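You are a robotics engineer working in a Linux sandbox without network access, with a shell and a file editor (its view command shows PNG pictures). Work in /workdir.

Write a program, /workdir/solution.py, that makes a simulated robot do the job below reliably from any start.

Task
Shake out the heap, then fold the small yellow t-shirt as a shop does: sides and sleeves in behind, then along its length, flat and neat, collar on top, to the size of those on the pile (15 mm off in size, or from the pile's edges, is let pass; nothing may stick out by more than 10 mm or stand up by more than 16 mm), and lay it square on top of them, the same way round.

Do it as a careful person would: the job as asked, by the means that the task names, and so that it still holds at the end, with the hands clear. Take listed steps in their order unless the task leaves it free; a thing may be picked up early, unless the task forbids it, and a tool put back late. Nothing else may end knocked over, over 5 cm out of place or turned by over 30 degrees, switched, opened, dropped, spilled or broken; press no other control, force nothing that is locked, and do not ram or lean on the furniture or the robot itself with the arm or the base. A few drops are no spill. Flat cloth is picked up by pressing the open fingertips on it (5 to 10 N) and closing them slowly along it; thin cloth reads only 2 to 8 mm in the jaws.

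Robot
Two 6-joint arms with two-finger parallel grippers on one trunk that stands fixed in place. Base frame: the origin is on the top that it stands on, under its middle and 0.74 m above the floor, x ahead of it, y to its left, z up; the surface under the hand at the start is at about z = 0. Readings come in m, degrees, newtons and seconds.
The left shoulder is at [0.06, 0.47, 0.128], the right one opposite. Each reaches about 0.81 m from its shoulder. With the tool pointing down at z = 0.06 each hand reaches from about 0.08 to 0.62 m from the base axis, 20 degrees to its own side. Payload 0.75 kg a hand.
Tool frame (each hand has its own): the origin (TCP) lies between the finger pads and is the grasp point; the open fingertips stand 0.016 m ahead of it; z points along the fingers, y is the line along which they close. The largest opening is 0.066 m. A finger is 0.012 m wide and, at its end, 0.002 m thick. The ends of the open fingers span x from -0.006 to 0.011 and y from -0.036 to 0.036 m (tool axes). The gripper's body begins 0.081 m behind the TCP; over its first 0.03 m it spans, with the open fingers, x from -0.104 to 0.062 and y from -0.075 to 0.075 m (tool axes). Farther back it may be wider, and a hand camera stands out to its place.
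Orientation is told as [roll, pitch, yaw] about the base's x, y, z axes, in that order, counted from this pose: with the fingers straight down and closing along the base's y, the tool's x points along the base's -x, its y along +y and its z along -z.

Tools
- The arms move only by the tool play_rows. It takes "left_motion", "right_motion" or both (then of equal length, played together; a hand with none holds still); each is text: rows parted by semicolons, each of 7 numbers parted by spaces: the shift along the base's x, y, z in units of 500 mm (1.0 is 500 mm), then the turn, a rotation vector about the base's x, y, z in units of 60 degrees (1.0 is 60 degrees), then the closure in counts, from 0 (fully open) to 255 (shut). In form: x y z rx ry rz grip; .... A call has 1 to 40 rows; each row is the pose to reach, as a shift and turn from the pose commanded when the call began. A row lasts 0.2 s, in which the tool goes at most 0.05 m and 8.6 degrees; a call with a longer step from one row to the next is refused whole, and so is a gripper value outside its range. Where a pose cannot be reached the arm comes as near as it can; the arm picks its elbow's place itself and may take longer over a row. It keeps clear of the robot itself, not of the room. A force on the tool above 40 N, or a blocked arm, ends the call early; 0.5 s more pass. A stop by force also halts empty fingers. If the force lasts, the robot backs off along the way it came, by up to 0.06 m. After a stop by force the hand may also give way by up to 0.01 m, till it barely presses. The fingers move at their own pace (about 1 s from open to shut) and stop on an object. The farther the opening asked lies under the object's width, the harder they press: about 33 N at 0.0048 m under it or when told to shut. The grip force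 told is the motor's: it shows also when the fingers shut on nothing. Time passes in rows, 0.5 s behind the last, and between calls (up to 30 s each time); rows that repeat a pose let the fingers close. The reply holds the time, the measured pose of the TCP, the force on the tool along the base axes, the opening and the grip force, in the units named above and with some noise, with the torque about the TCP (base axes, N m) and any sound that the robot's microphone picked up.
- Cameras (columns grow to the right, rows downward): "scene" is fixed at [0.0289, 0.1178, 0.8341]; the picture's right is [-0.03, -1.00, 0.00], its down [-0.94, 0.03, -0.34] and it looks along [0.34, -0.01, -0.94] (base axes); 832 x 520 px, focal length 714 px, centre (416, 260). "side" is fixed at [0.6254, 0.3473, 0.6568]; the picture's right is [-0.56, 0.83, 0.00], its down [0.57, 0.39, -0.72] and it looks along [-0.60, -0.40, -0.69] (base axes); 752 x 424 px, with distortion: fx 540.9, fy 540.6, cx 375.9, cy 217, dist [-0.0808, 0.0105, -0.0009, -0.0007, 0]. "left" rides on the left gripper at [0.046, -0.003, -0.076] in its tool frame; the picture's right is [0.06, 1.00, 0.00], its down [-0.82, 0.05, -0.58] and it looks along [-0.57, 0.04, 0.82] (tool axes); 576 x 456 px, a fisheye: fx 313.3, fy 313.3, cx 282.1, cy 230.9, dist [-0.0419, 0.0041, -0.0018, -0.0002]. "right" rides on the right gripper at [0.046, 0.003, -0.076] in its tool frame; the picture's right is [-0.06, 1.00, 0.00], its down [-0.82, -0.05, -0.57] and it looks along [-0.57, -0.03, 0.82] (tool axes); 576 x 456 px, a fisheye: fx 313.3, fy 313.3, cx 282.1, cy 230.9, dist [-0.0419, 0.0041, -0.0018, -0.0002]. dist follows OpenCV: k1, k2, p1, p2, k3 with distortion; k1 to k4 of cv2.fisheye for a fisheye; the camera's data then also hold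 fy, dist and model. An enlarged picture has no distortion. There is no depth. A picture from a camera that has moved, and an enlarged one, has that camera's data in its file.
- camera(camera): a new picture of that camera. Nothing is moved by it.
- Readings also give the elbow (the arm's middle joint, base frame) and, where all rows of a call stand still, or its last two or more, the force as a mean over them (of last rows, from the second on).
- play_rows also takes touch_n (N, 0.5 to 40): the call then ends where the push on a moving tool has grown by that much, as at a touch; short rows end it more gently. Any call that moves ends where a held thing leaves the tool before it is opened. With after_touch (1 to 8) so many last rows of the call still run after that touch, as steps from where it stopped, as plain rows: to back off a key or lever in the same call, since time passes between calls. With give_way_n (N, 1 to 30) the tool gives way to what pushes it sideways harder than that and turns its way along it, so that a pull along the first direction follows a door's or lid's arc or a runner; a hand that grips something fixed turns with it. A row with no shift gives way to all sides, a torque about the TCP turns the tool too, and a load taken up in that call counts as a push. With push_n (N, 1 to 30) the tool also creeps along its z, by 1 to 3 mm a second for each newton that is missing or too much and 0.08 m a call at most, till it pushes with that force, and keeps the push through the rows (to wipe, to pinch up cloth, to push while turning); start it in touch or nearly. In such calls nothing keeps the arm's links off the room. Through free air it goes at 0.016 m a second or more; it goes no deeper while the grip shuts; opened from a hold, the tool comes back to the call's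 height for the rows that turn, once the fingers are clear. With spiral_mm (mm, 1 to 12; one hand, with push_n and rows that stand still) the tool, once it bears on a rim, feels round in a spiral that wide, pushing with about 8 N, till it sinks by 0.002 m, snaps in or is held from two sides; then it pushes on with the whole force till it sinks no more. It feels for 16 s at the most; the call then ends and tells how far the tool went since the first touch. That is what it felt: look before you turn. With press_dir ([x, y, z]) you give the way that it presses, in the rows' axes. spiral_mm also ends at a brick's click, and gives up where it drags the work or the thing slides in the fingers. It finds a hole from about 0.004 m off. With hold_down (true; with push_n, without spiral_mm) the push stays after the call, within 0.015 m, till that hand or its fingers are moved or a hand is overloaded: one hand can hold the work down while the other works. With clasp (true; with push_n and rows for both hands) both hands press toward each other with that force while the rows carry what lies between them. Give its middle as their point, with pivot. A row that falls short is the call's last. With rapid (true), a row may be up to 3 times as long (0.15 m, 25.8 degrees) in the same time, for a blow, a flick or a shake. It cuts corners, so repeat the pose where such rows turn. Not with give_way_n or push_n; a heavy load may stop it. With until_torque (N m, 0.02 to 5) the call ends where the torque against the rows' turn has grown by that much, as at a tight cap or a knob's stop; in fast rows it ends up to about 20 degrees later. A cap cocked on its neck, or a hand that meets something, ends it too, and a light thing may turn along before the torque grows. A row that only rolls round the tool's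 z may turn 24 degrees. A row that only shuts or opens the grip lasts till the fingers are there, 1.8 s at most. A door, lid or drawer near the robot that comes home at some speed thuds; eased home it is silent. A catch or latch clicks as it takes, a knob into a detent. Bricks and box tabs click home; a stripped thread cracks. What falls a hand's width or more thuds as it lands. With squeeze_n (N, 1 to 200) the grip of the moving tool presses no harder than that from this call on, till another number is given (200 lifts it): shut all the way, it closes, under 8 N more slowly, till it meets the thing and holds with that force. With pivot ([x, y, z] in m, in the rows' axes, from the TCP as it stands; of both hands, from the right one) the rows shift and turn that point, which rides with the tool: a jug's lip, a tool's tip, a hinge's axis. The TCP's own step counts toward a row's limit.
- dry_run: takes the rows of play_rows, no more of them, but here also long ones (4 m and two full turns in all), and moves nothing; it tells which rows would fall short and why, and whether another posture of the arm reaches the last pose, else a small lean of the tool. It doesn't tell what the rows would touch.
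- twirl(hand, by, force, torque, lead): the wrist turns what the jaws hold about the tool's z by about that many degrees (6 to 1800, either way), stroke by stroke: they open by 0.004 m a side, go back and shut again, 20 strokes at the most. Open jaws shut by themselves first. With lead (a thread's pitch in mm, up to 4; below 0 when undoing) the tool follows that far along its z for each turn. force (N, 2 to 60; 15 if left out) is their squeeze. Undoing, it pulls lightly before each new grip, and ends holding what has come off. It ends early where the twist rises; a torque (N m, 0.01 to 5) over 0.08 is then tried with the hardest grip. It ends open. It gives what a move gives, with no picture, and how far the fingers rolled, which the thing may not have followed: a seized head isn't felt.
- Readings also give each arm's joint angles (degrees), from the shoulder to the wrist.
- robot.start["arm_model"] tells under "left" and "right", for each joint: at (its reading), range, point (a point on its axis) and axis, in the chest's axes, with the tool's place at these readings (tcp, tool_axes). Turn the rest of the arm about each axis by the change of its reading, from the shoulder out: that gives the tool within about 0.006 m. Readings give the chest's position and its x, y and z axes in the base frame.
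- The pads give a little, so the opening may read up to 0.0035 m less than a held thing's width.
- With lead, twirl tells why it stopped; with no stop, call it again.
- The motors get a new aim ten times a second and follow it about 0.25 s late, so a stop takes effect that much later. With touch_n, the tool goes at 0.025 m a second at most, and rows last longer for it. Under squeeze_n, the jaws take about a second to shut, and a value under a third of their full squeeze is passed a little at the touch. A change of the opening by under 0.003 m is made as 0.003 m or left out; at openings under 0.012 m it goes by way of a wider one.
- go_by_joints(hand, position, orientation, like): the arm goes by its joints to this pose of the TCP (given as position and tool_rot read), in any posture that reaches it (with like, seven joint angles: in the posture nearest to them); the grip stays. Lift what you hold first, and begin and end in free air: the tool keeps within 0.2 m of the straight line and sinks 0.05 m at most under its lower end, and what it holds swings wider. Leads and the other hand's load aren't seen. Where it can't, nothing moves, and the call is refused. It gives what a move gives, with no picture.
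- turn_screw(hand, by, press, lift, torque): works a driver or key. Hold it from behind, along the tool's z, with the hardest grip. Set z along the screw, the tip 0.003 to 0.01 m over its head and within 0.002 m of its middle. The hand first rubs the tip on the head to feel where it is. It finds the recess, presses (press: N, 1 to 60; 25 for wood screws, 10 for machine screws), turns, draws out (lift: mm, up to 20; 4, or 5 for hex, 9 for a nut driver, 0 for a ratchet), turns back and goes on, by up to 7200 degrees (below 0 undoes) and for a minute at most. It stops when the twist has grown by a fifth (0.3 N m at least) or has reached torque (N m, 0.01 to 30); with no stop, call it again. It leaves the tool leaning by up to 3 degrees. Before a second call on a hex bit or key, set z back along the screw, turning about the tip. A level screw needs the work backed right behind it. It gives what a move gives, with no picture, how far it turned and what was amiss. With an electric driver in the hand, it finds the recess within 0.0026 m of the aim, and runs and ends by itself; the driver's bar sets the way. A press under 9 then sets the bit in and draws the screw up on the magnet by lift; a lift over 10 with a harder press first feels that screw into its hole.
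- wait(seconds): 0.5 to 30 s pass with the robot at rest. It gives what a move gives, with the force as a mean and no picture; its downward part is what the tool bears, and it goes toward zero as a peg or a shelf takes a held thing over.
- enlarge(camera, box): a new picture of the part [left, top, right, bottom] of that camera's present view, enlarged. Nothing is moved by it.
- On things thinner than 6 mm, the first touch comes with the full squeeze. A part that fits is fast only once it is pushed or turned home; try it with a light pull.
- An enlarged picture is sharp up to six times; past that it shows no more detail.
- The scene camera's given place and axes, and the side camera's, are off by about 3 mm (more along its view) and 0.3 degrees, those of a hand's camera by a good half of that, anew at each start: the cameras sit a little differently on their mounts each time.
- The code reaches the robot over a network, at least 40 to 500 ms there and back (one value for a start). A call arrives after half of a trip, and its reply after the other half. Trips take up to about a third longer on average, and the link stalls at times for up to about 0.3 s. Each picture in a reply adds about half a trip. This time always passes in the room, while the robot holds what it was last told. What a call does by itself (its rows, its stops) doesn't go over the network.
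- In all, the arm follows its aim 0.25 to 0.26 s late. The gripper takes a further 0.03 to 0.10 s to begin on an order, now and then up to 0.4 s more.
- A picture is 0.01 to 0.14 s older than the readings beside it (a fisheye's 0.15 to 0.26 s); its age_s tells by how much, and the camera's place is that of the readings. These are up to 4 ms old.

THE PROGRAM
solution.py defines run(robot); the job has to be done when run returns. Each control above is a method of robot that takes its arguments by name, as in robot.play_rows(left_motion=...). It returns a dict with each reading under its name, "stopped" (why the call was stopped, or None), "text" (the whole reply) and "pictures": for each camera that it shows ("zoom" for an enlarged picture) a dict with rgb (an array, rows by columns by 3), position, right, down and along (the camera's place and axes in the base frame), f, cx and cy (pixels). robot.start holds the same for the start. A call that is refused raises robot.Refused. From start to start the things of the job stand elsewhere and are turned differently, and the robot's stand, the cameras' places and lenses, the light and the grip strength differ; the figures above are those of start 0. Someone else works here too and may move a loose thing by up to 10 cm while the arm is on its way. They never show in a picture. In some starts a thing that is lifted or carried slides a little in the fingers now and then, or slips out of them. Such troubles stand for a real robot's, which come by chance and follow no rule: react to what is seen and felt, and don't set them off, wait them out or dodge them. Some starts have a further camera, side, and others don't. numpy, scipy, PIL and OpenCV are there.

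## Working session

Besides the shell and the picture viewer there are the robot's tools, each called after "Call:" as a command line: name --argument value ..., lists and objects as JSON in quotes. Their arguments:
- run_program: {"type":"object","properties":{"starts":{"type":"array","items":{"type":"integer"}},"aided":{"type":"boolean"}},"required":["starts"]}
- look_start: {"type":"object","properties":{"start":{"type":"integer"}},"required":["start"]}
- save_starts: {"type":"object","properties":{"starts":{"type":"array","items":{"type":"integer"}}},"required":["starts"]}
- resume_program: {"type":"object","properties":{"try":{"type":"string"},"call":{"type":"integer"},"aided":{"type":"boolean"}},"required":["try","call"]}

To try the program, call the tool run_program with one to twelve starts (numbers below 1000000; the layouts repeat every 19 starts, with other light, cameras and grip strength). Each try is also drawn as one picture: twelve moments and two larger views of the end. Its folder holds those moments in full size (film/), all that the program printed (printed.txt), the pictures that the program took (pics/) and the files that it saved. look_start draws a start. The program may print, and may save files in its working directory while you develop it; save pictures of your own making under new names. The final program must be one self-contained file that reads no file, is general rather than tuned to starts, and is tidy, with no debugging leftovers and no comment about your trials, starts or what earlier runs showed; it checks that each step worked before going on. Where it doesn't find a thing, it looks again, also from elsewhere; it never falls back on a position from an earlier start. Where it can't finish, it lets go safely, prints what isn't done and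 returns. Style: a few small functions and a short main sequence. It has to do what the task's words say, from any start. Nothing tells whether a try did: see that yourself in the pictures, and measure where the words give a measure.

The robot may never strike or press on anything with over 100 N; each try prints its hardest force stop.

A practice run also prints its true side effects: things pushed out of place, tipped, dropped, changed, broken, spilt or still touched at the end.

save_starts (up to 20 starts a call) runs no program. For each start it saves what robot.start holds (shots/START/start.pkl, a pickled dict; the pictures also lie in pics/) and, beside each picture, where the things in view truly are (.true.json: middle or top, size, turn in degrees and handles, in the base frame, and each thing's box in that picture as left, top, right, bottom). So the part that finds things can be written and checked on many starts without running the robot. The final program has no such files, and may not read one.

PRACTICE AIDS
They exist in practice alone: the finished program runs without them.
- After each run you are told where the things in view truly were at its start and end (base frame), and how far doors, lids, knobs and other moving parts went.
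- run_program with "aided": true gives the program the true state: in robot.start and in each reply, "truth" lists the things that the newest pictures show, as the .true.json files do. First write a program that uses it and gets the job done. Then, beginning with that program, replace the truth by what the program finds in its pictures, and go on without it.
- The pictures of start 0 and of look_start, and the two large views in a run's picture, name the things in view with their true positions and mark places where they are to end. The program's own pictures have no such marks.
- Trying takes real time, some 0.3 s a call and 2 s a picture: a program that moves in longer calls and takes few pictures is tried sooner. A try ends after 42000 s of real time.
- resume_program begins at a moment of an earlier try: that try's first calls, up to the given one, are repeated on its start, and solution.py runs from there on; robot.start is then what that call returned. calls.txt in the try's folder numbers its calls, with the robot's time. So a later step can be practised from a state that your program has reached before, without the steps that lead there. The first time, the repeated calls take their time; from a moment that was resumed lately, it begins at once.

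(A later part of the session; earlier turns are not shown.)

```bash
cd /workdir; cat dev/core.py
```

```text
import cv2
import numpy as np
from scipy import ndimage, optimize
from scipy.spatial.transform import Rotation as Rot

HANDS = ('left', 'right')
SIDE = {'left': 1, 'right': -1}
DOWN = np.array([0.0, 0.0, -1.0])
TIP = 0.016                      # fingertips ahead of the TCP
UPPER, FORE, HAND = 0.306, 0.30, 0.20
JAWS = 0.066
LEANS = np.array(sorted(np.arange(-40, 100, 0.5), key=abs))


class Mishap(Exception):
    """A step did not go as planned."""


# ---------------------------------------------------------------- geometry

def unit(v):
    return np.asarray(v, float) / (np.linalg.norm(v, axis=-1, keepdims=True) + 1e-12)


def dist(a, b):
    return np.linalg.norm(np.subtract(a, b), axis=-1)


def heading(v):
    return np.degrees(np.arctan2(v[1], v[0]))


def toward(deg):
    return np.array([np.cos(np.radians(deg)), np.sin(np.radians(deg))])


def near_angle(deg, to, period=360):
    return to + (deg - to + period / 2) % period - period / 2


def placed(frame, points):
    """Points given as (ahead, left) in a frame (x, y, heading), in the base frame."""
    return np.asarray(points) @ [toward(frame[2]), toward(frame[2] + 90)] + frame[:2]


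def within(frame, points):
    return (np.asarray(points) - frame[:2]) @ np.transpose([toward(frame[2]), toward(frame[2] + 90)])


def dotted(corners, gap=0.01):
    return np.vstack([np.linspace(a, b, max(1, round(dist(a, b) / gap)), endpoint=False)
                      for a, b in zip(corners[:-1], corners[1:])])


# ---------------------------------------------------------------- arms

def spot(xy, z, yaw, tilt=(0, 0)):
    """A waypoint: the fingertips' place, the yaw, and the way the fingers lean (degrees along x, y)."""
    return np.array([xy[0], xy[1], z, yaw, tilt[0], tilt[1]], float)


def tilted(tilt):
    return Rot.from_rotvec(np.asarray(tilt) @ [[0, -1, 0], [1, 0, 0]], degrees=True)


class Arms:
    """Moves the fingertips along waypoints, leaning the tool outward as far as the reach needs."""

    def __init__(self, robot):
        self.robot, self.reading = robot, robot.start
        self.shoulder = {h: np.add(robot.start['chest position'], robot.start['arm_model'][h]['point'][1])
                         for h in HANDS}
        self.gap = {h: JAWS for h in HANDS}
        self.pose, self.spot = {}, {}
        for h in HANDS:
            self.take_reading(h)

    def take_reading(self, h):
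        p, rot = np.array(self.reading[h + '_position']), Rot.from_euler('xyz', self.reading[h + '_tool_rot'], True)
        z = rot.apply(DOWN)
        tilt = unit(z[:2]) * np.degrees(np.arccos(min(1, -z[2])))
        yaw = (tilted(tilt).inv() * rot).as_rotvec(degrees=True)[2]
        tips = p + TIP * z
        self.pose[h], self.spot[h] = (p, rot), spot(tips, tips[2], near_angle(yaw, self.azimuth(h, p)), tilt)

    def azimuth(self, h, xy):
        return heading(xy[:2] - self.shoulder[h][:2])

    def radius(self, h, xy):
        return dist(xy[:2], self.shoulder[h][:2])

    def pose_at(self, h, w):
        rots = tilted(w[4:] + LEANS[:, None] * toward(self.azimuth(h, w)))
        z = rots.apply(DOWN)
        wrist = w[:3] - (HAND + TIP) * z - self.shoulder[h]
        d = np.linalg.norm(wrist, axis=1)
        rise = np.arcsin(wrist[:, 2] / d) + np.arccos(np.minimum(1, (UPPER ** 2 + d ** 2 - FORE ** 2) / (2 * UPPER * d)))
        elbow = UPPER * np.c_[unit(wrist[:, :2]) * np.cos(rise)[:, None], np.sin(rise)]
        beyond = np.maximum(0, d - 0.585)
        cramped = ((unit(wrist - elbow) * z).sum(1) < -0.5) | (dist(wrist[:, :2], 0) < 0.19)
        k = np.argmin(beyond + cramped)
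        return w[:3] - TIP * z[k] - beyond[k] * unit(wrist[k]), rots[k] * Rot.from_euler('z', w[3], True)

    def play(self, rows, **options):
        """rows: for each hand a list of (waypoint, opening)."""
        empty = not any(map(self.holds, rows)) or 'push_n' in options
        for first in range(0, len(next(iter(rows.values()))), 40):
            motions = {}
            for h in rows:
                (p0, rot0), lines = self.pose[h], []
                for self.spot[h], self.gap[h] in rows[h][first:first + 40]:
                    p, rot = self.pose[h] = self.pose_at(h, self.spot[h])
                    numbers = [*(p - p0) / 0.5, *(rot * rot0.inv()).as_rotvec(degrees=True) / 60]
                    lines.append(' '.join(f'{v:.5f}' for v in numbers) + f' {255 * (1 - self.gap[h] / JAWS):.0f}')
                motions[h + '_motion'] = '; '.join(lines)
            self.reading = self.robot.play_rows(**motions, **options)
            if self.reading['stopped'] or 'out of reach' in self.reading['text']:
                for h in rows:
                    self.take_reading(h)
            if self.reading['stopped'] and not (empty and 'left the tool' in self.reading['stopped']):
                raise Mishap(self.reading['stopped'])

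    def move(self, ways, step=0.045, gap=None, **options):
        """ways: for each hand as many waypoints; step: the longest row, for all legs or leg by leg."""
        rows = {h: [self.spot[h]] for h in ways}
        most = np.radians(24 if options.get('rapid') else 8)
        for leg, longest in enumerate(np.broadcast_to(step, len(next(iter(ways.values()))))):
            for n in range(1, 80):
                lines = {h: np.linspace(rows[h][-1], ways[h][leg], n + 1) for h in ways}
                poses = [[self.pose_at(h, w) for w in lines[h]] for h in ways]
                if all(dist(a[0], b[0]) <= longest and (b[1] * a[1].inv()).magnitude() <= most
                       for line in poses for a, b in zip(line, line[1:])):
                    break
            for h in ways:
                rows[h].extend(lines[h][1:])
        self.play({h: [(w, self.gap[h] if gap is None else gap) for w in rows[h][1:]] for h in ways}, **options)

    def jump(self, h, w):
        p, rot = self.pose[h] = self.pose_at(h, w)
        self.spot[h] = w
        self.reading = self.robot.go_by_joints(hand=h, position=p.tolist(), orientation=rot.as_euler('xyz', True).tolist())

    def holds(self, h):
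        return 0.0004 < self.reading[h + '_grip_width'] and self.gap[h] == 0

    def lag(self, h):
        return np.r_[self.pose[h][0] - self.reading[h + '_position'], 0, 0, 0]


PARK = {'left': spot((0.28, 0.47), 0.2, 0), 'right': spot((0.2, -0.3), 0.2, 50)}


def raised(w, z):
    return spot(w, z, w[3], w[4:])


def park(arms, hands=HANDS):
    arms.move({h: [raised(arms.spot[h], max(0.13, arms.spot[h][2])), PARK[h]] for h in hands})
    for h in hands:
        arms.jump(h, PARK[h])


def let_go(arms, hands=HANDS, gap=0.04):
    arms.play({h: [(arms.spot[h], gap)] for h in hands})


def level(arms, h, w):
    """The waypoint, leant and if need be turned so that both fingertips meet the table together."""
    def uneven(choice):
        return abs(arms.pose_at(h, choice)[1].apply([0, 1, 0])[2])
    swing = near_angle(arms.azimuth(h, w), w[3], 180) - w[3]
    choices = [spot(w, w[2], yaw, w[4:] + lean * toward(yaw)) for yaw in w[3] + swing * np.linspace(0, 1, 7)
               for lean in sorted(range(-35, 36, 5), key=abs)]
    return next((c for c in choices if uneven(c) < 0.06), w)


def pinch(arms, spots, gap=0.04):
    """Press the open fingertips on the cloth and shut them; fingers that catch too little try again, wider."""
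    spots = {h: level(arms, h, raised(w, w[2] + 0.003)) for h, w in spots.items()}
    arms.move({h: [raised(w, 0.13), raised(w, w[2] + 0.03), w] for h, w in spots.items()}, [0.048, 0.045, 0.015], gap)
    for wider in 0.008, 0.016, 0.016:
        for _ in range(3):
            arms.play({h: [(w, arms.gap[h])] * 2 + [(w, 0)] for h, w in spots.items()}, push_n=8)
            if not arms.reading['stopped']:
                break
        spots = {h: w for h, w in spots.items() if arms.reading[h + '_grip_width'] < 0.0012}
        if not spots:
            return
        arms.play({h: [(raised(w, w[2] + 0.045), opening) for opening in (0, 0, gap + wider)] for h, w in spots.items()})
        arms.move({h: [w] for h, w in spots.items()}, 0.015)
    raise Mishap('the fingers caught no cloth')


def posed(hold, frame, z=0, shift=(0, 0), tilt=(0, 0)):
    """The hands' waypoints for a hold, which gives them within a frame."""
    return {h: spot(placed(frame, w[:2] + shift), z, w[3] + frame[2], placed((0, 0, frame[2]), w[4:] + tilt))
            for h, w in hold.items()}


def carry(arms, hold, stations, step=0.04, trim=False, **options):
    """Move a hold through stations; trim makes up for how far the hands now trail their command."""
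    arms.move({h: [posed(hold, *station)[h] + trim * arms.lag(h) for station in stations] for h in hold}, step, **options)
    if any(arms.gap[h] == 0 and not arms.holds(h) for h in hold):
        raise Mishap('the cloth slipped from the fingers')


# ---------------------------------------------------------------- seeing

def project(cam, points):
    d = np.asarray(points, float) - cam['position']
    x, y, z = d @ cam['right'], d @ cam['down'], d @ cam['along']
    if cam.get('model') == 'fisheye':
        r = np.hypot(x, y) + 1e-9
        a = np.arctan2(r, z)
        s = a * np.polyval([*cam['dist'][::-1], 1], a * a) / r
    else:
        s = 1 / np.maximum(z, 1e-3)
        if cam.get('model') == 'radial':
            s = s * np.polyval([*cam['dist'][1::-1], 1], (x * x + y * y) * s * s)
    return np.stack([cam['f'] * x * s + cam['cx'], cam['f'] * y * s + cam['cy']], -1)


MAP_CORNER, MAP_SIZE = np.array([0.70, 0.65]), (900, 660)      # a plan of the table, 1 mm a pixel


def to_map(xy):
    return (MAP_CORNER - xy)[..., ::-1] * 1000


def from_map(uv):
    return MAP_CORNER - np.asarray(uv)[..., ::-1] / 1000


GRID = from_map(np.dstack(np.meshgrid(*map(np.arange, MAP_SIZE))))


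def plan_view(cam, z, grid=GRID):
    uv = project(cam, np.dstack([grid, np.full(grid.shape[:2], z)]))
    return cv2.remap(cam['rgb'], uv.astype('f4'), None, cv2.INTER_LINEAR)


def sample(plan, xy):
    return ndimage.map_coordinates(plan, np.moveaxis(to_map(xy), -1, 0)[::-1], order=1, mode='nearest')


def largest(maybe, sure):
    maybe = cv2.morphologyEx(maybe.astype('u1'), cv2.MORPH_OPEN, np.ones((3, 3)))
    n, parts = cv2.connectedComponents(cv2.morphologyEx(maybe, cv2.MORPH_CLOSE, np.ones((5, 5))))
    sizes = np.bincount(parts[sure & (parts > 0)], minlength=n)
    return ndimage.binary_fill_holes((parts == np.argmax(sizes)) & (sizes.max() > 2000))


def channels(rgb, blur):
    return cv2.GaussianBlur(rgb.astype('f4'), (0, 0), blur).transpose(2, 0, 1)


def yellow(plan, first):
    """The largest yellow patch; pale or glaring cloth counts where the table looked paler in the first plan."""
    def tint(r, g, b):
        return (np.minimum(r, g) - b) / (np.maximum(r, g) + 12) * ((g > 0.45 * r) & (g < 1.1 * r))
    now, table = tint(*channels(plan, 1)), tint(*channels(first, 2))
    table[ndimage.maximum_filter(table, 21) > 0.45] = 0
    least = ndimage.maximum_filter(table, 7).clip(0.04) + np.interp(plan[..., 0], [170, 215], [0.2, 0.07])
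    return largest((now > 0.38) | (now > least) & (abs(GRID[..., 1] - 0.07) < 0.25), now > 0.38)


def green(plan, _):
    r, g, b = channels(plan, 2)
    tint = (g - 0.65 * r - 0.35 * b) / (g + 6)
    mask = (tint > np.median(tint[g > 0]) + 0.1) & (GRID[..., 1] > 0)
    return largest(mask, mask)


class Patch:
    """A shape on the table: its outline, and the distance from it (negative inside)."""

    def __init__(self, mask):
        self.area = mask.sum() / 1e6
        self.middle = GRID[mask].mean(0)
        self.outline = from_map(max(cv2.findContours(mask.astype('u1'), cv2.RETR_EXTERNAL, cv2.CHAIN_APPROX_NONE)[0], key=len)[:, 0])
        self.field = (ndimage.distance_transform_edt(~mask) - ndimage.distance_transform_edt(mask)) / 1000

    def off(self, xy):
        return sample(self.field, xy)

    def nearest(self, xy):
        return self.outline[np.argmin(dist(self.outline, xy))]

    def tip(self, score, inset=0.016):
        """A point just inside the outline where the score is highest."""
        end = self.outline[np.argmax(score)]
        return end + inset * unit(GRID[(dist(GRID, end) < 0.035) & (self.field < 0)].mean(0) - end)


class Pattern:
    """A symmetric outline, given by the named parts of its left half, in order from far to near."""

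    def __init__(self, **half):
        half = {name: dotted(corners, 0.005 if name == 'collar' else 0.012) for name, corners in half.items()}
        self.parts = {name: np.vstack([points, points * [1, -1]]) for name, points in half.items()}
        line = np.vstack(list(half.values()))
        beside = line + 0.022 * unit(np.gradient(line, axis=0)) @ [[0, -1], [1, 0]]
        self.points, self.around = (np.vstack([points, points * [1, -1]]) for points in (line, beside[::2]))

    def fit(self, patch, headings=range(-180, 180, 4)):
        """The frame in which the pattern best matches the patch, and how much of each part matches."""
        def misfit(angle):
            on, around = (placed((0, 0, angle), points) for points in (self.points, self.around))
            origins = np.vstack([patch.outline[::6] - anchor for anchor in (on[0], on[-1])])
            cost = (np.minimum(abs(patch.off(origins[:, None] + on)), 0.015).mean(1)
                    + np.clip(0.008 - patch.off(origins[:, None] + around), 0, 0.025).mean(1))
            return cost.min(), *origins[np.argmin(cost)], angle
        frame = optimize.least_squares(lambda f: patch.off(placed(f, self.points)), min(map(misfit, headings))[1:],
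                                       loss='cauchy', f_scale=0.004, x_scale=[0.01, 0.01, 3]).x
        return frame, {name: np.mean(abs(patch.off(placed(frame, part))) < 0.01) for name, part in self.parts.items()}


# The flat shirt as (ahead, left) from the top of its collar, and a folded one from its middle.
CUFF, ARMPIT, HEM = (-0.105, 0.232), (-0.168, 0.147), (-0.385, 0.145)
SHIRT = Pattern(collar=[(-0.011, 0), (-0.008, 0.03), (0, 0.05), (-0.012, 0.06), (-0.02, 0.077)],
                shoulders=[(-0.02, 0.077), (-0.042, 0.125), (-0.07, 0.18)],
                sleeves=[(-0.07, 0.18), CUFF, (-0.178, 0.184), ARMPIT], sides=[ARMPIT, HEM], hem=[HEM, (HEM[0], 0)])
BODY = Pattern(sides=[(-0.22, HEM[1]), HEM], hem=[HEM, (HEM[0], 0)])
FOLDED = Pattern(collar=[(0.089, 0), (0.09, 0.03), (0.094, 0.046), (0.087, 0.054), (0.08, 0.073), (0.068, 0.084)],
                 sides=[(0.068, 0.084), (0.053, 0.085), (-0.078, 0.08)],
                 fold=[(-0.078, 0.08), (-0.091, 0.066), (-0.098, 0.018), (-0.098, 0)])
```

```bash
cd /workdir; cat dev/job.py
```

```text
FIRST = {}


def see(arms, colour, z, cameras=('side', 'scene')):
    """The patch of that colour, whose edges lie at height z; a later camera overrules an earlier one."""
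    mask = False
    for camera in cameras:
        if camera != 'side' or camera in arms.robot.start['pictures']:
            picture = arms.robot.camera(camera=camera)['pictures'][camera]
            plan, first = plan_view(picture, z), plan_view(FIRST.setdefault(camera, picture), z)
            in_view = ndimage.binary_erosion(ndimage.binary_fill_holes(plan.any(-1)), iterations=3)
            mask = np.where(in_view, colour(plan, first), mask)
    mask = largest(mask, mask)
    if not mask.any():
        raise Mishap(f'nothing {colour.__name__} is in sight')
    return Patch(mask)


def bounds(patch, facing):
    """The frame and the size of the smallest rectangle round the patch."""
    middle, _, angle = cv2.minAreaRect((patch.outline * 1000).astype('f4'))
    frame = np.array([*np.divide(middle, 1000), near_angle(angle, facing, 90)])
    return frame, np.ptp(within(frame, patch.outline), axis=0)


# ---------------------------------------------------------------- shaking out

FLAT = np.array([0.515, 0.045, 0])         # where both hands reach both fold lines
LANE = np.array([(0.15, -0.08), (0.6, 0.22)])


def trail(arms, shirt, xy):
    """Hang the shirt from one point, shake it and draw it out; gives the end still held and the loose end."""
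    h = 'left'
    high, dip, first = spot((0.27, 0.03), 0.58, -60), spot((0.27, 0.03), 0.48, -60), spot(LANE[0], 0.48, -60)
    for tries_left in 2, 1, 0:
        inward = GRID[(dist(GRID, xy) < 0.04) & (shirt.field < 0)].mean(0) - xy
        pinch(arms, {h: spot(xy, 0, near_angle(heading(inward) + 90, arms.azimuth(h, xy), 180))})
        arms.move({h: [spot((xy + shirt.middle) / 2, 0.25, -60), high]})
        arms.move({h: [dip, high, dip, high, high]}, 0.14, rapid=True)
        arms.move({h: [raised(first, 0.5), first, first, spot((0.1, 0.9) @ LANE, 0.06, -60), spot(LANE[1], 0.02, -60)]},
                  [0.04, 0.04, 0.04, 0.028, 0.014])
        if not arms.holds(h):
            raise Mishap('the cloth slipped from the fingers')
        shirt = see(arms, yellow, 0.004)
        xy = shirt.tip(dist(shirt.outline, LANE[1]))
        note('rope', dist(xy, LANE[1]))
        if dist(xy, LANE[1]) > 0.33 or not tries_left:
            return LANE[1], xy
        let_go(arms, [h], 0.045)
        arms.move({h: [spot(LANE[1], 0.13, -60)]})


def spread(arms, left, right):
    """Take the shirt by two points, shake it out between the hands and lay it down away from the robot."""
    yaw = {h: 0 if arms.holds(h) else -90 * SIDE[h] for h in HANDS}
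    def hold(span):
        return {h: spot((0, SIDE[h] * span / 2), 0, yaw[h]) for h in HANDS}
    start, above = np.array([*(left + right) / 2, near_angle(heading(left - right) - 90, 0)]), np.array([0.3, 0.06, 0])
    pinch(arms, {h: w for h, w in posed(hold(dist(left, right)), start).items() if not arms.holds(h)})
    carry(arms, hold(min(dist(left, right), 0.415)), [((start + above) / 2, 0.2)], 0.045)
    wide = hold(min(dist(left, right) + 0.03, 0.415))
    carry(arms, wide, [(above, 0.44)], 0.045)
    carry(arms, wide, [(above, 0.38, (0.07, 0)), (above, 0.45)] * 2 + [(above, 0.44)], 0.14, rapid=True)
    carry(arms, wide, [(above, z, (-0.15, 0)) for z in (0.4, 0.36, 0.33)] + [(above, 0.012, (0.24, 0))], [0.035] * 3 + [0.03])
    let_go(arms)
    park(arms)


def lift_hem(arms, frame, corners, z):
    """Raise the hem so that the collar falls out, and draw the shirt back to the folding place."""
    hold = {h: spot(corners[h], 0, -90 * SIDE[h]) for h in HANDS}
    pinch(arms, posed(hold, frame), 0.028)
    carry(arms, hold, [(FLAT, 0.16, (0.21, 0)), (FLAT, 0.27, (0.28, 0)), (FLAT, 0.32, (0.37, 0)), (FLAT, z, (0.36, 0))])
    snap(arms, 'side')
    carry(arms, hold, [(FLAT, 0.2, (0.195, 0)), (FLAT, 0.05, (0.065, 0), (15, 0)), (FLAT, 0.008, (0.024, 0), (15, 0))], [0.04, 0.04, 0.025])
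    let_go(arms, gap=0.025)
    carry(arms, hold, [(FLAT, 0.02, (-0.008, 0), (5, 0))], 0.015)
    park(arms)


def shake_out(arms):
    """Work until the shirt lies flat, front up, in the folding place; gives its shape and frame."""
    lifts = 0
    for _ in range(ROUNDS):
        shirt = see(arms, yellow, 0.004)
        (frame, match), (body, square) = SHIRT.fit(shirt), BODY.fit(shirt, range(-24, 25, 4))
        note('fit', frame, list(match.values()), body, list(square.values()), shirt.area)
        flat = match['collar'] > 0.55 and match['shoulders'] > 0.7 and match['sides'] > 0.8 and match['hem'] > HEM_OK
        face_down = flat and not front_up(arms, frame)
        if flat and not face_down and dist(frame[:2], FLAT[:2]) < 0.045 and abs(frame[2]) < 8:
            return shirt, frame
        if arms.reading['time_s'] > LIMIT: break
        seen = within(body, shirt.outline)
        hem = {h: seen[np.argmax(seen @ [-1, SIDE[h]] - (seen[:, 0] > -0.3))] + (0.018, -0.018 * SIDE[h]) for h in HANDS}
        cuffs = [shirt.tip(shirt.outline @ toward(frame[2] - 75 * SIDE[h])) for h in HANDS]
        try:
            if face_down or square['sides'] > 0.75 and square['hem'] > 0.7 and shirt.area > 0.066:
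                if not face_down and lifts < 2:
                    lifts += 1
                    lift_hem(arms, body, hem, 0.26 + 0.06 * lifts)
                    continue
                spread(arms, *trail(arms, shirt, placed(body, hem['right' if face_down else 'left'])))
            elif (match['collar'] + match['shoulders'] > 1.4 and abs(frame[2]) > 105 and shirt.area > 0.055
                  and dist(*cuffs) > 0.31 and all(arms.radius(h, xy) < 0.65 for h, xy in zip(HANDS, cuffs))):
                spread(arms, *cuffs)
            else:
                far = np.maximum(0, dist(shirt.outline, arms.shoulder['left'][:2]) - 0.6)
                spread(arms, *trail(arms, shirt, shirt.tip(dist(shirt.outline, shirt.outline.mean(0) + [0.1 * bool(_), 0]) - 3 * far, 0.013)))
        except Mishap as trouble:
            note('MISHAP', str(trouble))
            let_go(arms, gap=0.05)
            park(arms)
        lifts = 0
    raise Mishap('the shirt would not lie flat')


# ---------------------------------------------------------------- folding

LENGTH, PILE_TOP = 0.205, 0.041


def fold_side(arms, shirt, frame, goal, s):
    """Lift the shirt along a fold line, so that the side and sleeve hang, and lay it down over them."""
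    line = np.arange(-0.45, 0.03, 0.001)
    line = line[shirt.off(placed(frame, np.c_[line, 0 * line + s * FOLD[0]])) < 0]
    def hold(stretch):
        return {h: spot((a, s * b), 0, 0)
                for h, a, b in zip(HANDS[::s], (line[-1] - 0.022 + stretch, line[0] + 0.02 - stretch), FOLD)}
    def station(where, z, inward, tilt=0):
        return where, z, (0, -s * inward), (0, -s * tilt)
    pinch(arms, posed(hold(0), frame), 0.034)
    carry(arms, hold(0.004), [station(frame, 0.08, 0.055), station(goal, 0.16, 0.12)] + [station(goal, 0.176, 0.15)] * 2, 0.03)
    snap(arms, 'side')
    carry(arms, hold(0.004), [station(goal, 0.128, 0.122), station(goal, 0.05, 0.06, 10), station(goal, 0.008, 0.015, 15)], 0.02)
    let_go(arms, gap=0.022)
    carry(arms, hold(0.004), [station(goal, 0.016, -0.02, 15)], 0.015)
    park(arms)
    return see(arms, yellow, 0.008)


def fold_sides(arms, shirt, frame):
    goal = np.array([FLAT[0], 0, 0])
    shirt = fold_side(arms, shirt, np.array([*placed(frame, (0, 0.003)), frame[2]]), goal, -1)
    edge = within(goal, shirt.outline)
    slope, offset = np.polyfit(*edge[(abs(edge[:, 0] + 0.21) < 0.15) & (edge[:, 1] < -0.03)].T, 1)
    frame = np.array([*placed(goal, (0, offset + FOLD[0] + 0.003)), np.degrees(slope + (FOLD[0] - FOLD[1]) / 0.33)])
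    note('edge', frame)
    shirt = fold_side(arms, shirt, frame, frame, 1)
    strip, size = bounds(shirt, 0)
    note('strip', strip, size); profile(shirt, strip, (0.15, 0.08, 0, -0.08, -0.17))
    if abs(size[1] - 0.175) > 0.04 or size[0] < 0.36:
        raise Mishap('the sides are not folded in evenly')
    return strip, size


def fold_onto(arms, strip, size, pile):
    """Hang the strip from its middle and lay it on the pile, the hem half underneath."""
    def hold(half, lean=1):
        return {'left': spot((0, half), 0, -90, (0, -18 * lean)), 'right': spot((0, -half), 0, 90, (0, 42 * lean))}
    def station(ahead, z, tilt=0):
        return pile, PILE_TOP + z, (ahead, 0), (tilt, 0)
    crease, taut = np.array([*placed(strip, (size[0] / 2 - LENGTH, 0)), strip[2]]), hold(U + 0.002)
    pinch(arms, posed(hold(U), crease))
    carry(arms, taut, [(crease, 0.285), station(0.135, 0.25), station(0.112, 0.225)])
    snap(arms, 'side')
    carry(arms, taut, [station(0.105, 0.185), station(0.058, 0.157), station(-0.011, 0.1, 5)], 0.022, trim=True)
    snap(arms, 'side')
    carry(arms, taut, [station(-0.056, 0.045, 10), station(-0.078, 0.015, 15)], 0.022, trim=True)
    snap(arms, 'side')
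    let_go(arms, gap=0.022)
    carry(arms, taut, [station(-0.115, 0.028, 15)], 0.015, trim=True)
    carry(arms, hold(0.07, 0.6), [station(-0.115, 0.09, 5)])
    carry(arms, hold(0.12, 0), [station(-0.09, 0.14)])
    park(arms)


# ---------------------------------------------------------------- the pile

def find_pile(arms, colour, z, about=(0.36, 0.42)):
    """Look for the pile beside the mat, with the scene camera and then with the left hand's."""
    h = 'left'
    for cameras in ['side', 'scene'], [h], [h]:
        view = spot((0.13, 0.17), 0.2, -70) if 'scene' in cameras else spot((max(0.24, about[0] - 0.1), min(about[1], 0.48)), 0.27, 0)
        arms.move({h: [raised(arms.spot[h], 0.2), view, view]}, gap=JAWS)
        try:
            patch = see(arms, colour, z, cameras)
        except Mishap:
            continue
        frame, match = FOLDED.fit(patch, range(-88, 89, 4))
        note('pile', cameras[-1], frame, list(match.values()), patch.area)
        if patch.area > 0.026 and np.mean(list(match.values())) > 0.7:
            return frame
        about = patch.middle
    raise Mishap('the pile is not to be found')


def draw_pile(arms, pile, goal):
    """Slide the pile, by pressing on its top, to where both hands reach it."""
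    h = 'left'
    for _ in range(3):
        on = spot(pile, PILE_TOP + 0.003, -40)
        arms.move({h: [raised(on, 0.13), raised(on, 0.065), on]}, [0.048, 0.045, 0.01], JAWS)
        arms.move({h: [on] * 4}, push_n=7)
        arms.move({h: [spot(goal, on[2], on[3] + goal[2] - pile[2])] * 2}, 0.02, push_n=7)
        park(arms, [h])
        pile, match = FOLDED.fit(see(arms, green, 0.03), range(-88, 89, 4))
        note('drawn', pile, list(match.values()))
        if dist(pile[:2], goal[:2]) < 0.03 and abs(pile[2] - goal[2]) < 12:
            return pile
    raise Mishap('the pile would not slide')


def push_pile(arms, pile, goal, way):
    """Push the pile by its lowest shirt; way is the side pushed toward, in degrees from the collar."""
    def behind(frame, back, z=0.012):
        facing = frame[2] + way
        return spot(frame[:2] - back * toward(facing), z, near_angle(facing, -45, 180), 32 * toward(facing))
    h, half = 'left', 0.085 if way else 0.094
    start, end = behind(pile, half + 0.03), behind(goal, half - 0.005)
    end[3] = start[3] + goal[2] - pile[2]
    off = end - spot(0.03 * toward(goal[2] + way), -0.015, 0)
    arms.move({h: [raised(arms.spot[h], 0.17), raised(start, 0.17), raised(start, 0.04), start]}, [0.048] * 3 + [0.015], JAWS)
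    arms.move({h: [behind(pile, half), end, end, off, raised(off, 0.17)]}, [0.012, 0.016, 0.016, 0.02, 0.045])


def return_pile(arms, pile, home):
    ahead, left = within([*pile[:2], (pile[2] + home[2]) / 2], home[:2])
    if ahead > 0.2 * left:
        goal = np.array([*placed(pile, (ahead, 0)), pile[2]])
        push_pile(arms, pile, goal, 0)
        pile = goal
    push_pile(arms, pile, home, 90)
    note('home', find_pile(arms, yellow, 0.05, home), home)
    park(arms)


def main(arms):
    for h in HANDS:
        arms.jump(h, PARK[h])
    strip, size = fold_sides(arms, *shake_out(arms))
    finish(arms, strip)


def finish(arms, strip):
    home = find_pile(arms, green, 0.03)
    pile = draw_pile(arms, home, np.array([0.33, strip[1] + 0.19, 0]))
    fold_onto(arms, *bounds(see(arms, yellow, 0.008), 0), pile)
    inspect(arms, pile)
    return_pile(arms, pile, home)
    see(arms, yellow, 0.052)
```

```bash
cd /workdir; cat dev/dbg.py dev/v4.py
```

```text
# ================================================================ DEBUG
import builtins, os, time, traceback
T0 = time.time()
try: START = int(os.getcwd().split('start')[-1].split('_')[0])
except ValueError: START = int(os.environ.get('START', 0))
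def print(*a):
    with open('log.txt', 'a') as f: builtins.print(*a, file=f)
def note(*a):
    print('  ', *[x if isinstance(x, str) else str(np.round(x, 3).tolist()).replace(', ', ',') for x in a])
TRUTH = {}
class Spy:
    def __init__(s, robot):
        s.r, s.start, s.Refused, s.arms, s.n, s.shots, s.last = robot, robot.start, robot.Refused, None, 0, 0, None
        s.note(s.start)
        if 'arm_model' not in s.start or 'left_position' not in s.start:
            s.start = dict(robot.wait(seconds=0.5), arm_model={h: {'point': [0, [0.06, 0.47 * SIDE[h], 0]]} for h in HANDS})
            s.start['pictures'] = {c: robot.camera(camera=c)['pictures'][c] for c in ('scene', 'side')}
    def note(s, r):
        for t in r.get('truth') or []:
            if 'yellow t-shirt' in t['name']: TRUTH['shirt'] = t
            if 'folded green' in t['name']: TRUTH['pile'] = t
            if 'folded orange' in t['name']: TRUTH['under'] = t
    def __getattr__(s, name):
        def call(**k):
            r = s.last = getattr(s.r, name)(**k); s.n += 1; s.note(r)
            if name in ('play_rows', 'go_by_joints'):
                tag = '/'.join(f.name for f in traceback.extract_stack()[-5:-1] if f.name not in ('play', 'move', 'run', 'main', 'carry', '<module>', '_run_code'))
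                hs = [h for h in HANDS if h + '_motion' in k or k.get('hand') == h]
                extra = [l for l in r['text'].split('\n') if not l.startswith(('left_', 'right_', 'chest', 'time_s', 'stops so far', 'hardest press')) and 'joints allow' not in l]
                print(f"#{s.n} {r['time_s']:.1f}s/{time.time()-T0:.0f} {tag}", *[f"| {h[0]} {np.round(s.arms.spot[h][:3] * 1000).astype(int).tolist()} e{np.round(1000 * (r[h + '_position'] - s.arms.pose[h][0])).astype(int).tolist()} F{np.round(r[h + '_ft_force']).astype(int).tolist()} w{r[h + '_grip_width'] * 1000:.1f}".replace(', ', ',') for h in hs], *(['!!'] if any(extra) else []), *extra)
            return r
        return call
_see = see
def see(arms, colour, z, cameras=('side', 'scene')):
    camera = cameras[-1]
    try:
        P = None
        P = _see(arms, colour, z, cameras)
        return P
    finally:
        s = arms.robot; im = plan_view(s.last['pictures'][camera], z)[:, :, ::-1].copy(); t = TRUTH.get('shirt')
        if t and colour is yellow:
            note('truth', t['own_corners'], 'neck', t['neck'], 'open', t['lies_open'], 'top', t['top_z'])
            for p, col in zip(t['own_corners'] + [t['neck']], [(0, 0, 255), (255, 0, 255), (255, 0, 0), (255, 255, 0), (0, 255, 0)]):
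                cv2.circle(im, tuple(int(v) for v in to_map(p[:2])), 7, col, 2)
        if z > 0.02 and 'pile' in TRUTH:
            p = np.array([*TRUTH['pile']['centre'][:2], TRUTH['pile']['yaw'] + 90])
            note('truepile', p, 'under', within(p, TRUTH['under']['centre'][:2]) if 'under' in TRUTH else '', *(['BOX', within(p, np.array(t['corners'])[:, :2]), 'top', t['top_z']] if colour is yellow and t else []))
        if P is not None:
            for p in P.outline[::12]: cv2.circle(im, tuple(int(v) for v in to_map(p)), 1, (255, 255, 255), -1)
        x0 = 0 if P is not None and P.middle[1] > 0.27 else 260
        im = im[30:630, x0:x0 + 620].copy(); cv2.putText(im, f'{s.n} ' + traceback.extract_stack()[-2].name, (5, 590), 0, 1.3, (0, 0, 255), 3)
        print(f'   top{s.shots:02d} (call {s.n})')
        cv2.imwrite(f'top{s.shots:02d}.jpg', im); s.shots += 1
def snap(arms, *cams):
    for c in cams:
        try:
            if c == 'side':
                p = np.mean([arms.spot[h][:3] for h in HANDS if arms.gap[h] == 0] or [[0.31, 0.2, 0.1]], 0) * [1, 1, 0.55]
                if 'side' not in TRUTH: TRUTH['side'] = arms.robot.camera(camera=c)['pictures'][c]
                size = np.array(TRUTH['side']['rgb'].shape[1::-1])
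                uv = np.clip(project(TRUTH['side'], p), [150, 94], size - [150, 94])
                r = arms.robot.enlarge(camera=c, box=[int(v) for v in (*(uv - [150, 94]), *(uv + [150, 94]))])['pictures']['zoom']
            else:
                r = arms.robot.camera(camera=c)['pictures'][c]
            cv2.imwrite(f'snap{arms.robot.n:03d}.jpg', r['rgb'][:, :, ::-1])
        except (arms.robot.Refused, KeyError): pass
def true_face_up(frame):
    c = np.array(TRUTH['shirt']['own_corners'])[:, :2]
    return within(frame, c[3])[1] > within(frame, c[2])[1]
def touch_pictures(arms, spots):
    if traceback.extract_stack()[-3].name in ('lift_hem', 'fold_side', 'fold_onto'):
        for h in spots: arms.robot.camera(camera=h)
        note('touch', traceback.extract_stack()[-3].name, arms.robot.n)
def profile(patch, frame, aheads):
    q = within(frame, patch.outline); t = TRUTH.get('shirt')
    edges = [[f(q[abs(q[:, 0] - a) < 0.004, 1], initial=0) for f in (np.max, np.min)] for a in aheads]
    note('profile', edges, *(['neck', within(frame, t['neck'][:2]), 'own', within(frame, np.array(t['own_corners'])[:, :2])] if t else []))
def zoom(arms, c, p, w, name):
    cam = arms.robot.start['pictures'][c]; size = np.array(cam['rgb'].shape[1::-1])
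    half = np.minimum(w / 2 * cam['f'] / dist(p, cam['position']), size[0] / 2) * size / size[0]
    uv = np.clip(project(cam, p), half, size - half)
    r = arms.robot.enlarge(camera=c, box=[int(v) for v in (*(uv - half), *(uv + half))])['pictures']['zoom']
    cv2.imwrite(f'{name}_{c}{arms.robot.n:03d}.jpg', r['rgb'][:, :, ::-1])
def inspect(arms, pile):
    packet = see(arms, yellow, 0.052)
    q = within(pile, packet.outline)
    note('packet', *bounds(packet, 0), q.min(0), q.max(0)); profile(packet, pile, (0.06, 0, -0.07))
    for c in 'scene', 'side': zoom(arms, c, [*pile[:2], 0.05], 0.42, 'pack')

STARTS = [1900, 1983, 2003, 2043, 2064, 2106, 2127, 1941, 1961, 460, 521, 582]
V = STARTS.index(START) if START in STARTS else 0
ROUNDS, LIMIT, HEM_OK = 14, 150, 0.4
FOLD = (0.082, 0.076)
PAT, PEEL, GRIP = V % 2, V // 2 % 2, V // 4
HEMYAW = (V + V // 2 + V // 4) % 2
def front_up(arms, frame):
    zoom(arms, 'scene', [*placed(frame, (-0.03, 0)), 0], 0.24, 'face')
    note('FACE', str(true_face_up(frame)), frame)
    return True

def pair(half, tilt=30):
    return {h: spot((0, SIDE[h] * half), 0, -90 * SIDE[h], (0, -tilt * SIDE[h])) for h in HANDS}

def lift_hem(arms, frame, corners, z):
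    if HEMYAW:
        hold = {h: spot(corners[h] + (0.002, 0), 0, -90 * SIDE[h], (0, -8 * SIDE[h])) for h in HANDS}
        pinch(arms, posed(hold, frame), 0.036)
    else:
        pinch(arms, posed({h: spot(corners[h] - (0, 0.004 * SIDE[h]), 0, 0) for h in HANDS}, frame), 0.038)
        hold = {h: spot(corners[h] - (0, 0.016 * SIDE[h]), 0, 0) for h in HANDS}
    carry(arms, hold, [(FLAT, 0.16, (0.21, 0)), (FLAT, 0.27, (0.28, 0)), (FLAT, 0.32, (0.37, 0)), (FLAT, z, (0.36, 0))])
    if HEMYAW:
        carry(arms, hold, [(FLAT, 0.2, (0.195, 0)), (FLAT, 0.05, (0.065, 0), (15, 0)), (FLAT, 0.004, (0.024, 0), (15, 0))], [0.04, 0.04, 0.025])
        let_go(arms, gap=0.036)
        carry(arms, hold, [(FLAT, 0.016, (-0.012, 0), (5, 0))], 0.015)
    else:
        carry(arms, hold, [(FLAT, 0.2, (0.18, 0)), (FLAT, 0.05, (0.05, 0), (15, 0)), (FLAT, 0.004, (0, 0), (15, 0))], [0.04, 0.04, 0.025])
        let_go(arms, gap=0.044)
        carry(arms, {h: spot(corners[h], 0, 0) for h in HANDS}, [(FLAT, 0.012, (-0.004, 0), (10, 0))], 0.01)
    park(arms)

def fold_side(arms, shirt, frame, goal, s):
    line = np.arange(-0.45, 0.03, 0.001)
    line = line[shirt.off(placed(frame, np.c_[line, 0 * line + s * FOLD[0]])) < 0]
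    def hold(stretch):
        return {h: spot((a, s * b), 0, 0)
                for h, a, b in zip(HANDS[::s], (line[-1] - 0.024 + stretch, line[0] + 0.02 - stretch), FOLD)}
    def station(where, z, inward, tilt=0):
        return where, z, (0, -s * inward), (0, -s * tilt)
    pinch(arms, posed(hold(0), frame), 0.036)
    carry(arms, hold(0.004), [station(frame, 0.08, 0.055), station(goal, 0.16, 0.12)] + [station(goal, 0.176, 0.15)] * 2, 0.03)
    carry(arms, hold(0.004), [station(goal, 0.128, 0.122), station(goal, 0.05, 0.057, 15), station(goal, 0.016, 0.013, 28)], 0.02)
    let_go(arms, gap=0.02)
    carry(arms, hold(0.004), [station(goal, 0.06, -0.009, 25)], 0.018)
    park(arms)
    return see(arms, yellow, 0.008)

def pat(arms, hold, frame, aheads, z, gap):
    stations = [(frame, z + 0.11, (aheads[0], 0))] + [(frame, z + up, (a, 0)) for a in aheads for up in (0.055, 0.018, 0, 0, 0.055)]
    carry(arms, hold, stations, 0.048, gap=gap)
    park(arms, hold)

def report(arms, name, z=0.008):
    P = see(arms, yellow, z); f, size = bounds(P, 0)
    note(name, f, size); profile(P, f, np.array([0.35, 0.15, -0.1, -0.35]) * size[0])
    return f, size

LENGTH = 0.197
def fold_onto(arms, strip, size, pile):
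    u = [0.046, 0.037, 0.062][GRIP]
    def hold(half, left=42 if GRIP == 1 else 18, right=42):
        return {'left': spot((0, half), 0, -90, (0, -left)), 'right': spot((0, -half), 0, 90, (0, right))}
    def station(ahead, z, tilt=0):
        return pile, PILE_TOP + z, (ahead, 0), (tilt, 0)
    crease = np.array([*placed(strip, (size[0] / 2 - LENGTH, 0)), strip[2]])
    hang, taut = hold(0.022 if GRIP == 1 else u + 0.002), hold(u + 0.004, 26 if GRIP == 1 else 18)
    pinch(arms, posed(hold(u), crease), 0.042)
    carry(arms, hang, [(crease, 0.06, (0.04, 0)), (crease, 0.18, (0.155, 0)), (crease, 0.27, (0.15, 0))] if PEEL else [(crease, 0.06), (crease, 0.285)], 0.03)
    carry(arms, hang, [station(0.135, 0.25), station(0.112, 0.225)], 0.03)
    snap(arms, 'side')
    carry(arms, hang, [station(0.105, 0.185), station(0.058, 0.157)], 0.022, trim=True)
    carry(arms, taut, [station(-0.011, 0.1, 5)], 0.022, trim=True)
    snap(arms, 'side')
    carry(arms, taut, [station(-0.056, 0.05, 12), station(-0.078, 0.022, 20)], 0.022, trim=True)
    let_go(arms, gap=0.024)
    carry(arms, taut, [station(-0.1, 0.07, 15)], 0.015, trim=True)
    carry(arms, hold(0.12, 0, 0), [station(-0.09, 0.14)])
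    park(arms)

def main(arms):
    for h in HANDS:
        arms.jump(h, PARK[h])
    note('VARIANT pat peel grip hemyaw', [PAT, PEEL, GRIP, HEMYAW])
    shirt, frame = shake_out(arms)
    strip, size = fold_sides(arms, shirt, frame)
    if PAT:
        pat(arms, pair(size[1] / 2 - 0.018, 22), strip, (0.12, 0.035, -0.05, -0.135), 0.002, 0.043)
    home = find_pile(arms, green, 0.03)
    pile = draw_pile(arms, home, np.array([0.31, strip[1] + 0.18, 0]))
    fold_onto(arms, *report(arms, 'strip1'), pile)
    inspect(arms, pile)
    h = 'left'
    ways = [spot(placed(pile, (a, b)), PILE_TOP + 0.008 + up, pile[2] - 90) for a, b in [(-0.055, 0), (-0.052, 0.062), (0.025, 0.066), (0.025, -0.066), (-0.052, -0.062)] for up in (0.06, 0.02, 0, 0, 0.06)]
    arms.move({h: [raised(ways[0], 0.16)] + ways}, 0.048, 0.05)
    park(arms, [h])
    inspect(arms, pile)
    on = spot(pile, PILE_TOP + 0.012, -90)
    arms.move({h: [raised(on, 0.15), raised(on, 0.09), on]}, [0.048, 0.045, 0.012], JAWS)
    arms.move({h: [on] * 4}, push_n=7)
    arms.move({h: [spot(home, on[2], on[3] + home[2] - pile[2])] * 2}, 0.02, push_n=7)
    arms.move({h: [raised(arms.spot[h], 0.2)] + [spot((0.13, 0.17), 0.2, -70)] * 2})
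    note('home', home)
    inspect(arms, home)
def run(robot):
    robot = Spy(robot)
    arms = robot.arms = Arms(robot)
    try:
        main(arms)
    except Mishap as e:
        note('MISHAP', str(e))
```

```bash
cd /workdir; ls runs | tail -30; ls runs/017_start1983; cat dev/q10.py dev/q5.py dev/tops.py dev/mont.py; cat runs/017_start1983/log.txt | grep -v '^#' | cut -c1-260
```

```text
015_start562
015_start582
015_start603
015_start664
015_start680
015_start77009
016_start1900
016_start1920
016_start1941
016_start1961
016_start1983
016_start2003
016_start2023
016_start2043
016_start2064
016_start2084
016_start2106
016_start2127
017_start1900
017_start1941
017_start1961
017_start1983
017_start2003
017_start2043
017_start2064
017_start2106
017_start2127
017_start460
017_start521
017_start582
calls.txt
face_scene035.jpg
film.png
log.txt
pack_scene092.jpg
pack_scene100.jpg
pack_scene108.jpg
pack_side093.jpg
pack_side101.jpg
pack_side109.jpg
printed.txt
snap079.jpg
snap082.jpg
solution.py
top00.jpg
top01.jpg
top02.jpg
top03.jpg
top04.jpg
top05.jpg
top06.jpg
top07.jpg
top08.jpg
top09.jpg
top10.jpg
top11.jpg
import sys,glob,re,numpy as np,cv2
from mont import mont
run=sys.argv[1]; k=int(sys.argv[2]); ims=[]
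num=lambda d:int(d.split('start')[1].split('_')[0])
ds=[d for d in sorted(glob.glob(f'runs/{run}_start*'),key=num) if len(glob.glob(d+'/pack_scene*'))>k]
for i in range(0,len(ds),5):
  for c in ('scene','side'):
    ims+=[sorted(glob.glob(d+f'/pack_{c}*'))[k] for d in ds[i:i+5]]+[np.zeros((9,9,3),'u1')]*(5-len(ds[i:i+5]))
mont(ims,'dev/m.png',5,320,200)
import sys,glob,re,numpy as np,cv2
from mont import mont
run=sys.argv[1]; rows=[[],[],[]]
num=lambda d:int(d.split('start')[1].split('_')[0])
for d in sorted(glob.glob(f'runs/{run}_start*'),key=num):
    L=open(d+'/log.txt').read().split('\n')
    for i,l in enumerate(L):
        if l.startswith('   strip'):
            tops=[x.split()[0] for x in L[:i] if x.startswith('   top')][-3:]
            for r,t in zip(rows,tops):
                im=cv2.imread(f'{d}/{t}.jpg')[110:600,100:600] if r is rows[0] else cv2.imread(f'{d}/{t}.jpg')[110:600,270:520]
                im=im.copy(); cv2.putText(im,str(num(d)),(5,25),0,1,(0,255,0),2); r.append(im)
cols=[np.vstack([a,np.hstack([b,c])]) for a,b,c in zip(*rows)]
mont(cols,'dev/m.png',6,266,521)
import sys,glob,cv2,numpy as np
from mont import mont
# usage: RUN W [glob] [starts,comma]   one row per start
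run=sys.argv[1]; w=int(sys.argv[2]); pat=sys.argv[3] if len(sys.argv)>3 else 'top*.jpg'
num=lambda d:int(d.split('start')[1].split('_')[0])
ds=sorted(glob.glob(f'runs/{run}_start*'),key=num)
if len(sys.argv)>4: ds=[d for d in ds if str(num(d)) in sys.argv[4].split(',')]
fs=[f for f in (sorted(glob.glob(d+'/'+pat)) for d in ds) if f]
n=max(map(len,fs))
im=cv2.imread(fs[0][0]); h=int(w*im.shape[0]/im.shape[1])
blank=np.zeros((h,w,3),'u1')
mont([f[i] if i<len(f) else blank for f in fs for i in range(n)],'/workdir/dev/m.png',n,w,h)
import sys,cv2,numpy as np
def mont(files,out,cols=2,w=832,h=None):
    ims=[]
    for f in files:
        im=cv2.imread(f) if isinstance(f,str) else f
        hh=h or int(w*520/832)
        s=min(w/im.shape[1],hh/im.shape[0])
        im=cv2.resize(im,(int(im.shape[1]*s),int(im.shape[0]*s)),interpolation=cv2.INTER_AREA if s<1 else cv2.INTER_CUBIC)
        c=np.zeros((hh,w,3),np.uint8); c[:im.shape[0],:im.shape[1]]=im
        if isinstance(f,str): cv2.putText(c,f.replace('runs/','').replace('/pics','').replace('.png','').replace('.jpg','').replace('start','s'),(3,13),0,0.45,(0,255,0),1)
        ims.append(c)
    while len(ims)%cols: ims.append(ims[0]*0)
    cv2.imwrite(out,np.vstack([np.hstack(ims[i:i+cols]) for i in range(0,len(ims),cols)]))
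if __name__=='__main__':
    wh=sys.argv[2].split('x')
    mont(sys.argv[3:],'/workdir/dev/m.png',int(sys.argv[1]),int(wh[0]),int(wh[1]) if len(wh)>1 else None)
   VARIANT pat peel grip hemyaw [1,0,0,1]
   truth [[0.302,0.012,0.002],[0.391,0.035,0.015],[0.441,0.091,0.01],[0.234,0.125,0.001]] neck [0.426,0.164,0.013] open 0.24 top 0.059
   top00 (call 4)
   fit [0.333,0.175,91.749] [0.912,0.278,0.0,0.0,0.0] [0.622,0.05,5.463] [0.429,0.375] 0.028
   truth [[0.441,0.044,0.002],[0.333,0.058,0.001],[0.272,-0.057,0.002],[0.588,0.218,0.017]] neck [0.379,0.13,0.019] open 0.38 top 0.039
   top01 (call 11)
   rope 0.418
   truth [[0.255,0.199,0.002],[0.26,-0.088,0.013],[0.517,-0.159,0.008],[0.529,0.255,0.017]] neck [0.442,0.044,0.007] open 0.72 top 0.027
   top02 (call 23)
   fit [0.638,0.063,1.177] [0.0,0.0,0.367,1.0,1.0] [0.638,0.063,1.226] [1.0,1.0] 0.09
   truth [[0.115,0.191,0.002],[0.135,-0.099,0.002],[0.391,-0.167,0.007],[0.42,0.249,0.009]] neck [0.488,0.027,0.002] open 0.95 top 0.025
   top03 (call 34)
   fit [0.504,0.032,-2.442] [1.0,1.0,0.667,1.0,0.833] [0.507,0.047,0.325] [1.0,1.0] 0.118
   FACE True [0.504,0.032,-2.442]
   truth [[0.12,0.14,0.013],[0.133,-0.031,0.002],[0.417,0.021,0.001],[0.416,0.216,0.01]] neck [0.499,0.001,0.002] open 0.73 top 0.026
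   top04 (call 46)
   edge [0.515,0.01,0.888]
   truth [[0.128,0.032,0.002],[0.137,-0.025,0.003],[0.417,0.028,0.003],[0.425,-0.014,0.012]] neck [0.504,0.0,0.002] open 0.5 top 0.038
   top05 (call 57)
   strip [0.316,0.007,1.591] [0.391,0.166]
   profile [[0.082,-0.081],[0.082,-0.079],[0.083,-0.083],[0.081,-0.08],[0.081,-0.075]] neck [0.187,-0.012] own [[-0.188,0.03],[-0.18,-0.027],[0.101,0.018],[0.108,-0.024]]
   truepile [0.415,0.385,-14.0] under [0.004,0.005]
   top06 (call 64)
   pile scene [0.413,0.388,-12.935] [1.0,1.0,1.0] 0.03
   truepile [0.317,0.193,-1.0] under [0.006,0.005]
   top07 (call 71)
   drawn [0.316,0.194,-1.279] [1.0,1.0,1.0]
   truth [[0.126,0.024,0.002],[0.137,-0.025,0.003],[0.416,0.029,0.001],[0.423,-0.015,0.011]] neck [0.503,0.001,0.002] open 0.51 top 0.033
   top08 (call 73)
   strip1 [0.315,0.004,2.581] [0.39,0.171]
   profile [[0.085,-0.084],[0.084,-0.083],[0.085,-0.083],[0.084,-0.074]] neck [0.188,-0.011] own [[-0.188,0.029],[-0.179,-0.021],[0.102,0.02],[0.107,-0.024]]
   truth [[0.37,0.242,0.042],[0.385,0.132,0.047],[0.339,0.193,0.047],[0.354,0.201,0.056]] neck [0.397,0.156,0.043] open 0.28 top 0.09
   truepile [0.317,0.193,-1.0] under [0.006,0.005] BOX [[-0.096,0.081],[-0.097,-0.081],[0.089,-0.08],[0.066,0.078]] top 0.09
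   top09 (call 91)
   packet [0.311,0.19,2.663] [0.198,0.198] [-0.105,-0.102] [0.095,0.098]
   profile [[0.089,-0.099],[0.091,-0.098],[0.09,-0.081]] neck [0.082,-0.036] own [[0.053,0.049],[0.07,-0.061],[0.023,-0.001],[0.038,0.008]]
   truth [[0.369,0.242,0.042],[0.386,0.13,0.046],[0.339,0.193,0.048],[0.353,0.202,0.055]] neck [0.397,0.161,0.042] open 0.29 top 0.082
   truepile [0.317,0.193,-1.0] under [0.006,0.005] BOX [[-0.108,0.081],[-0.102,-0.081],[0.083,-0.081],[0.057,0.083]] top 0.082
   top10 (call 99)
   packet [0.304,0.192,0.0] [0.203,0.203] [-0.113,-0.103] [0.09,0.1]
   profile [[0.086,-0.1],[0.098,-0.101],[0.087,-0.085]] neck [0.082,-0.031] own [[0.052,0.049],[0.071,-0.062],[0.023,-0.001],[0.037,0.009]]
   home [0.413,0.388,-12.935]
   truth [[0.462,0.408,0.042],[0.458,0.293,0.044],[0.423,0.365,0.046],[0.44,0.373,0.046]] neck [0.481,0.329,0.042] open 0.29 top 0.085
   truepile [0.401,0.366,-12.0] under [0.003,0.003] BOX [[-0.096,-0.077],[0.087,-0.069],[0.06,0.093],[-0.108,0.081]] top 0.085
   top11 (call 107)
   packet [0.393,0.374,-12.926] [0.205,0.201] [-0.119,-0.119] [0.086,0.082]
   profile [[0.055,-0.106],[0.08,-0.118],[0.068,-0.105]] neck [0.079,-0.043] own [[0.043,0.03],[0.065,-0.083],[0.015,-0.02],[0.03,-0.009]]
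```

```bash
cd /workdir; python3 dev/q10.py 017 1
```

```text
(no output)
```

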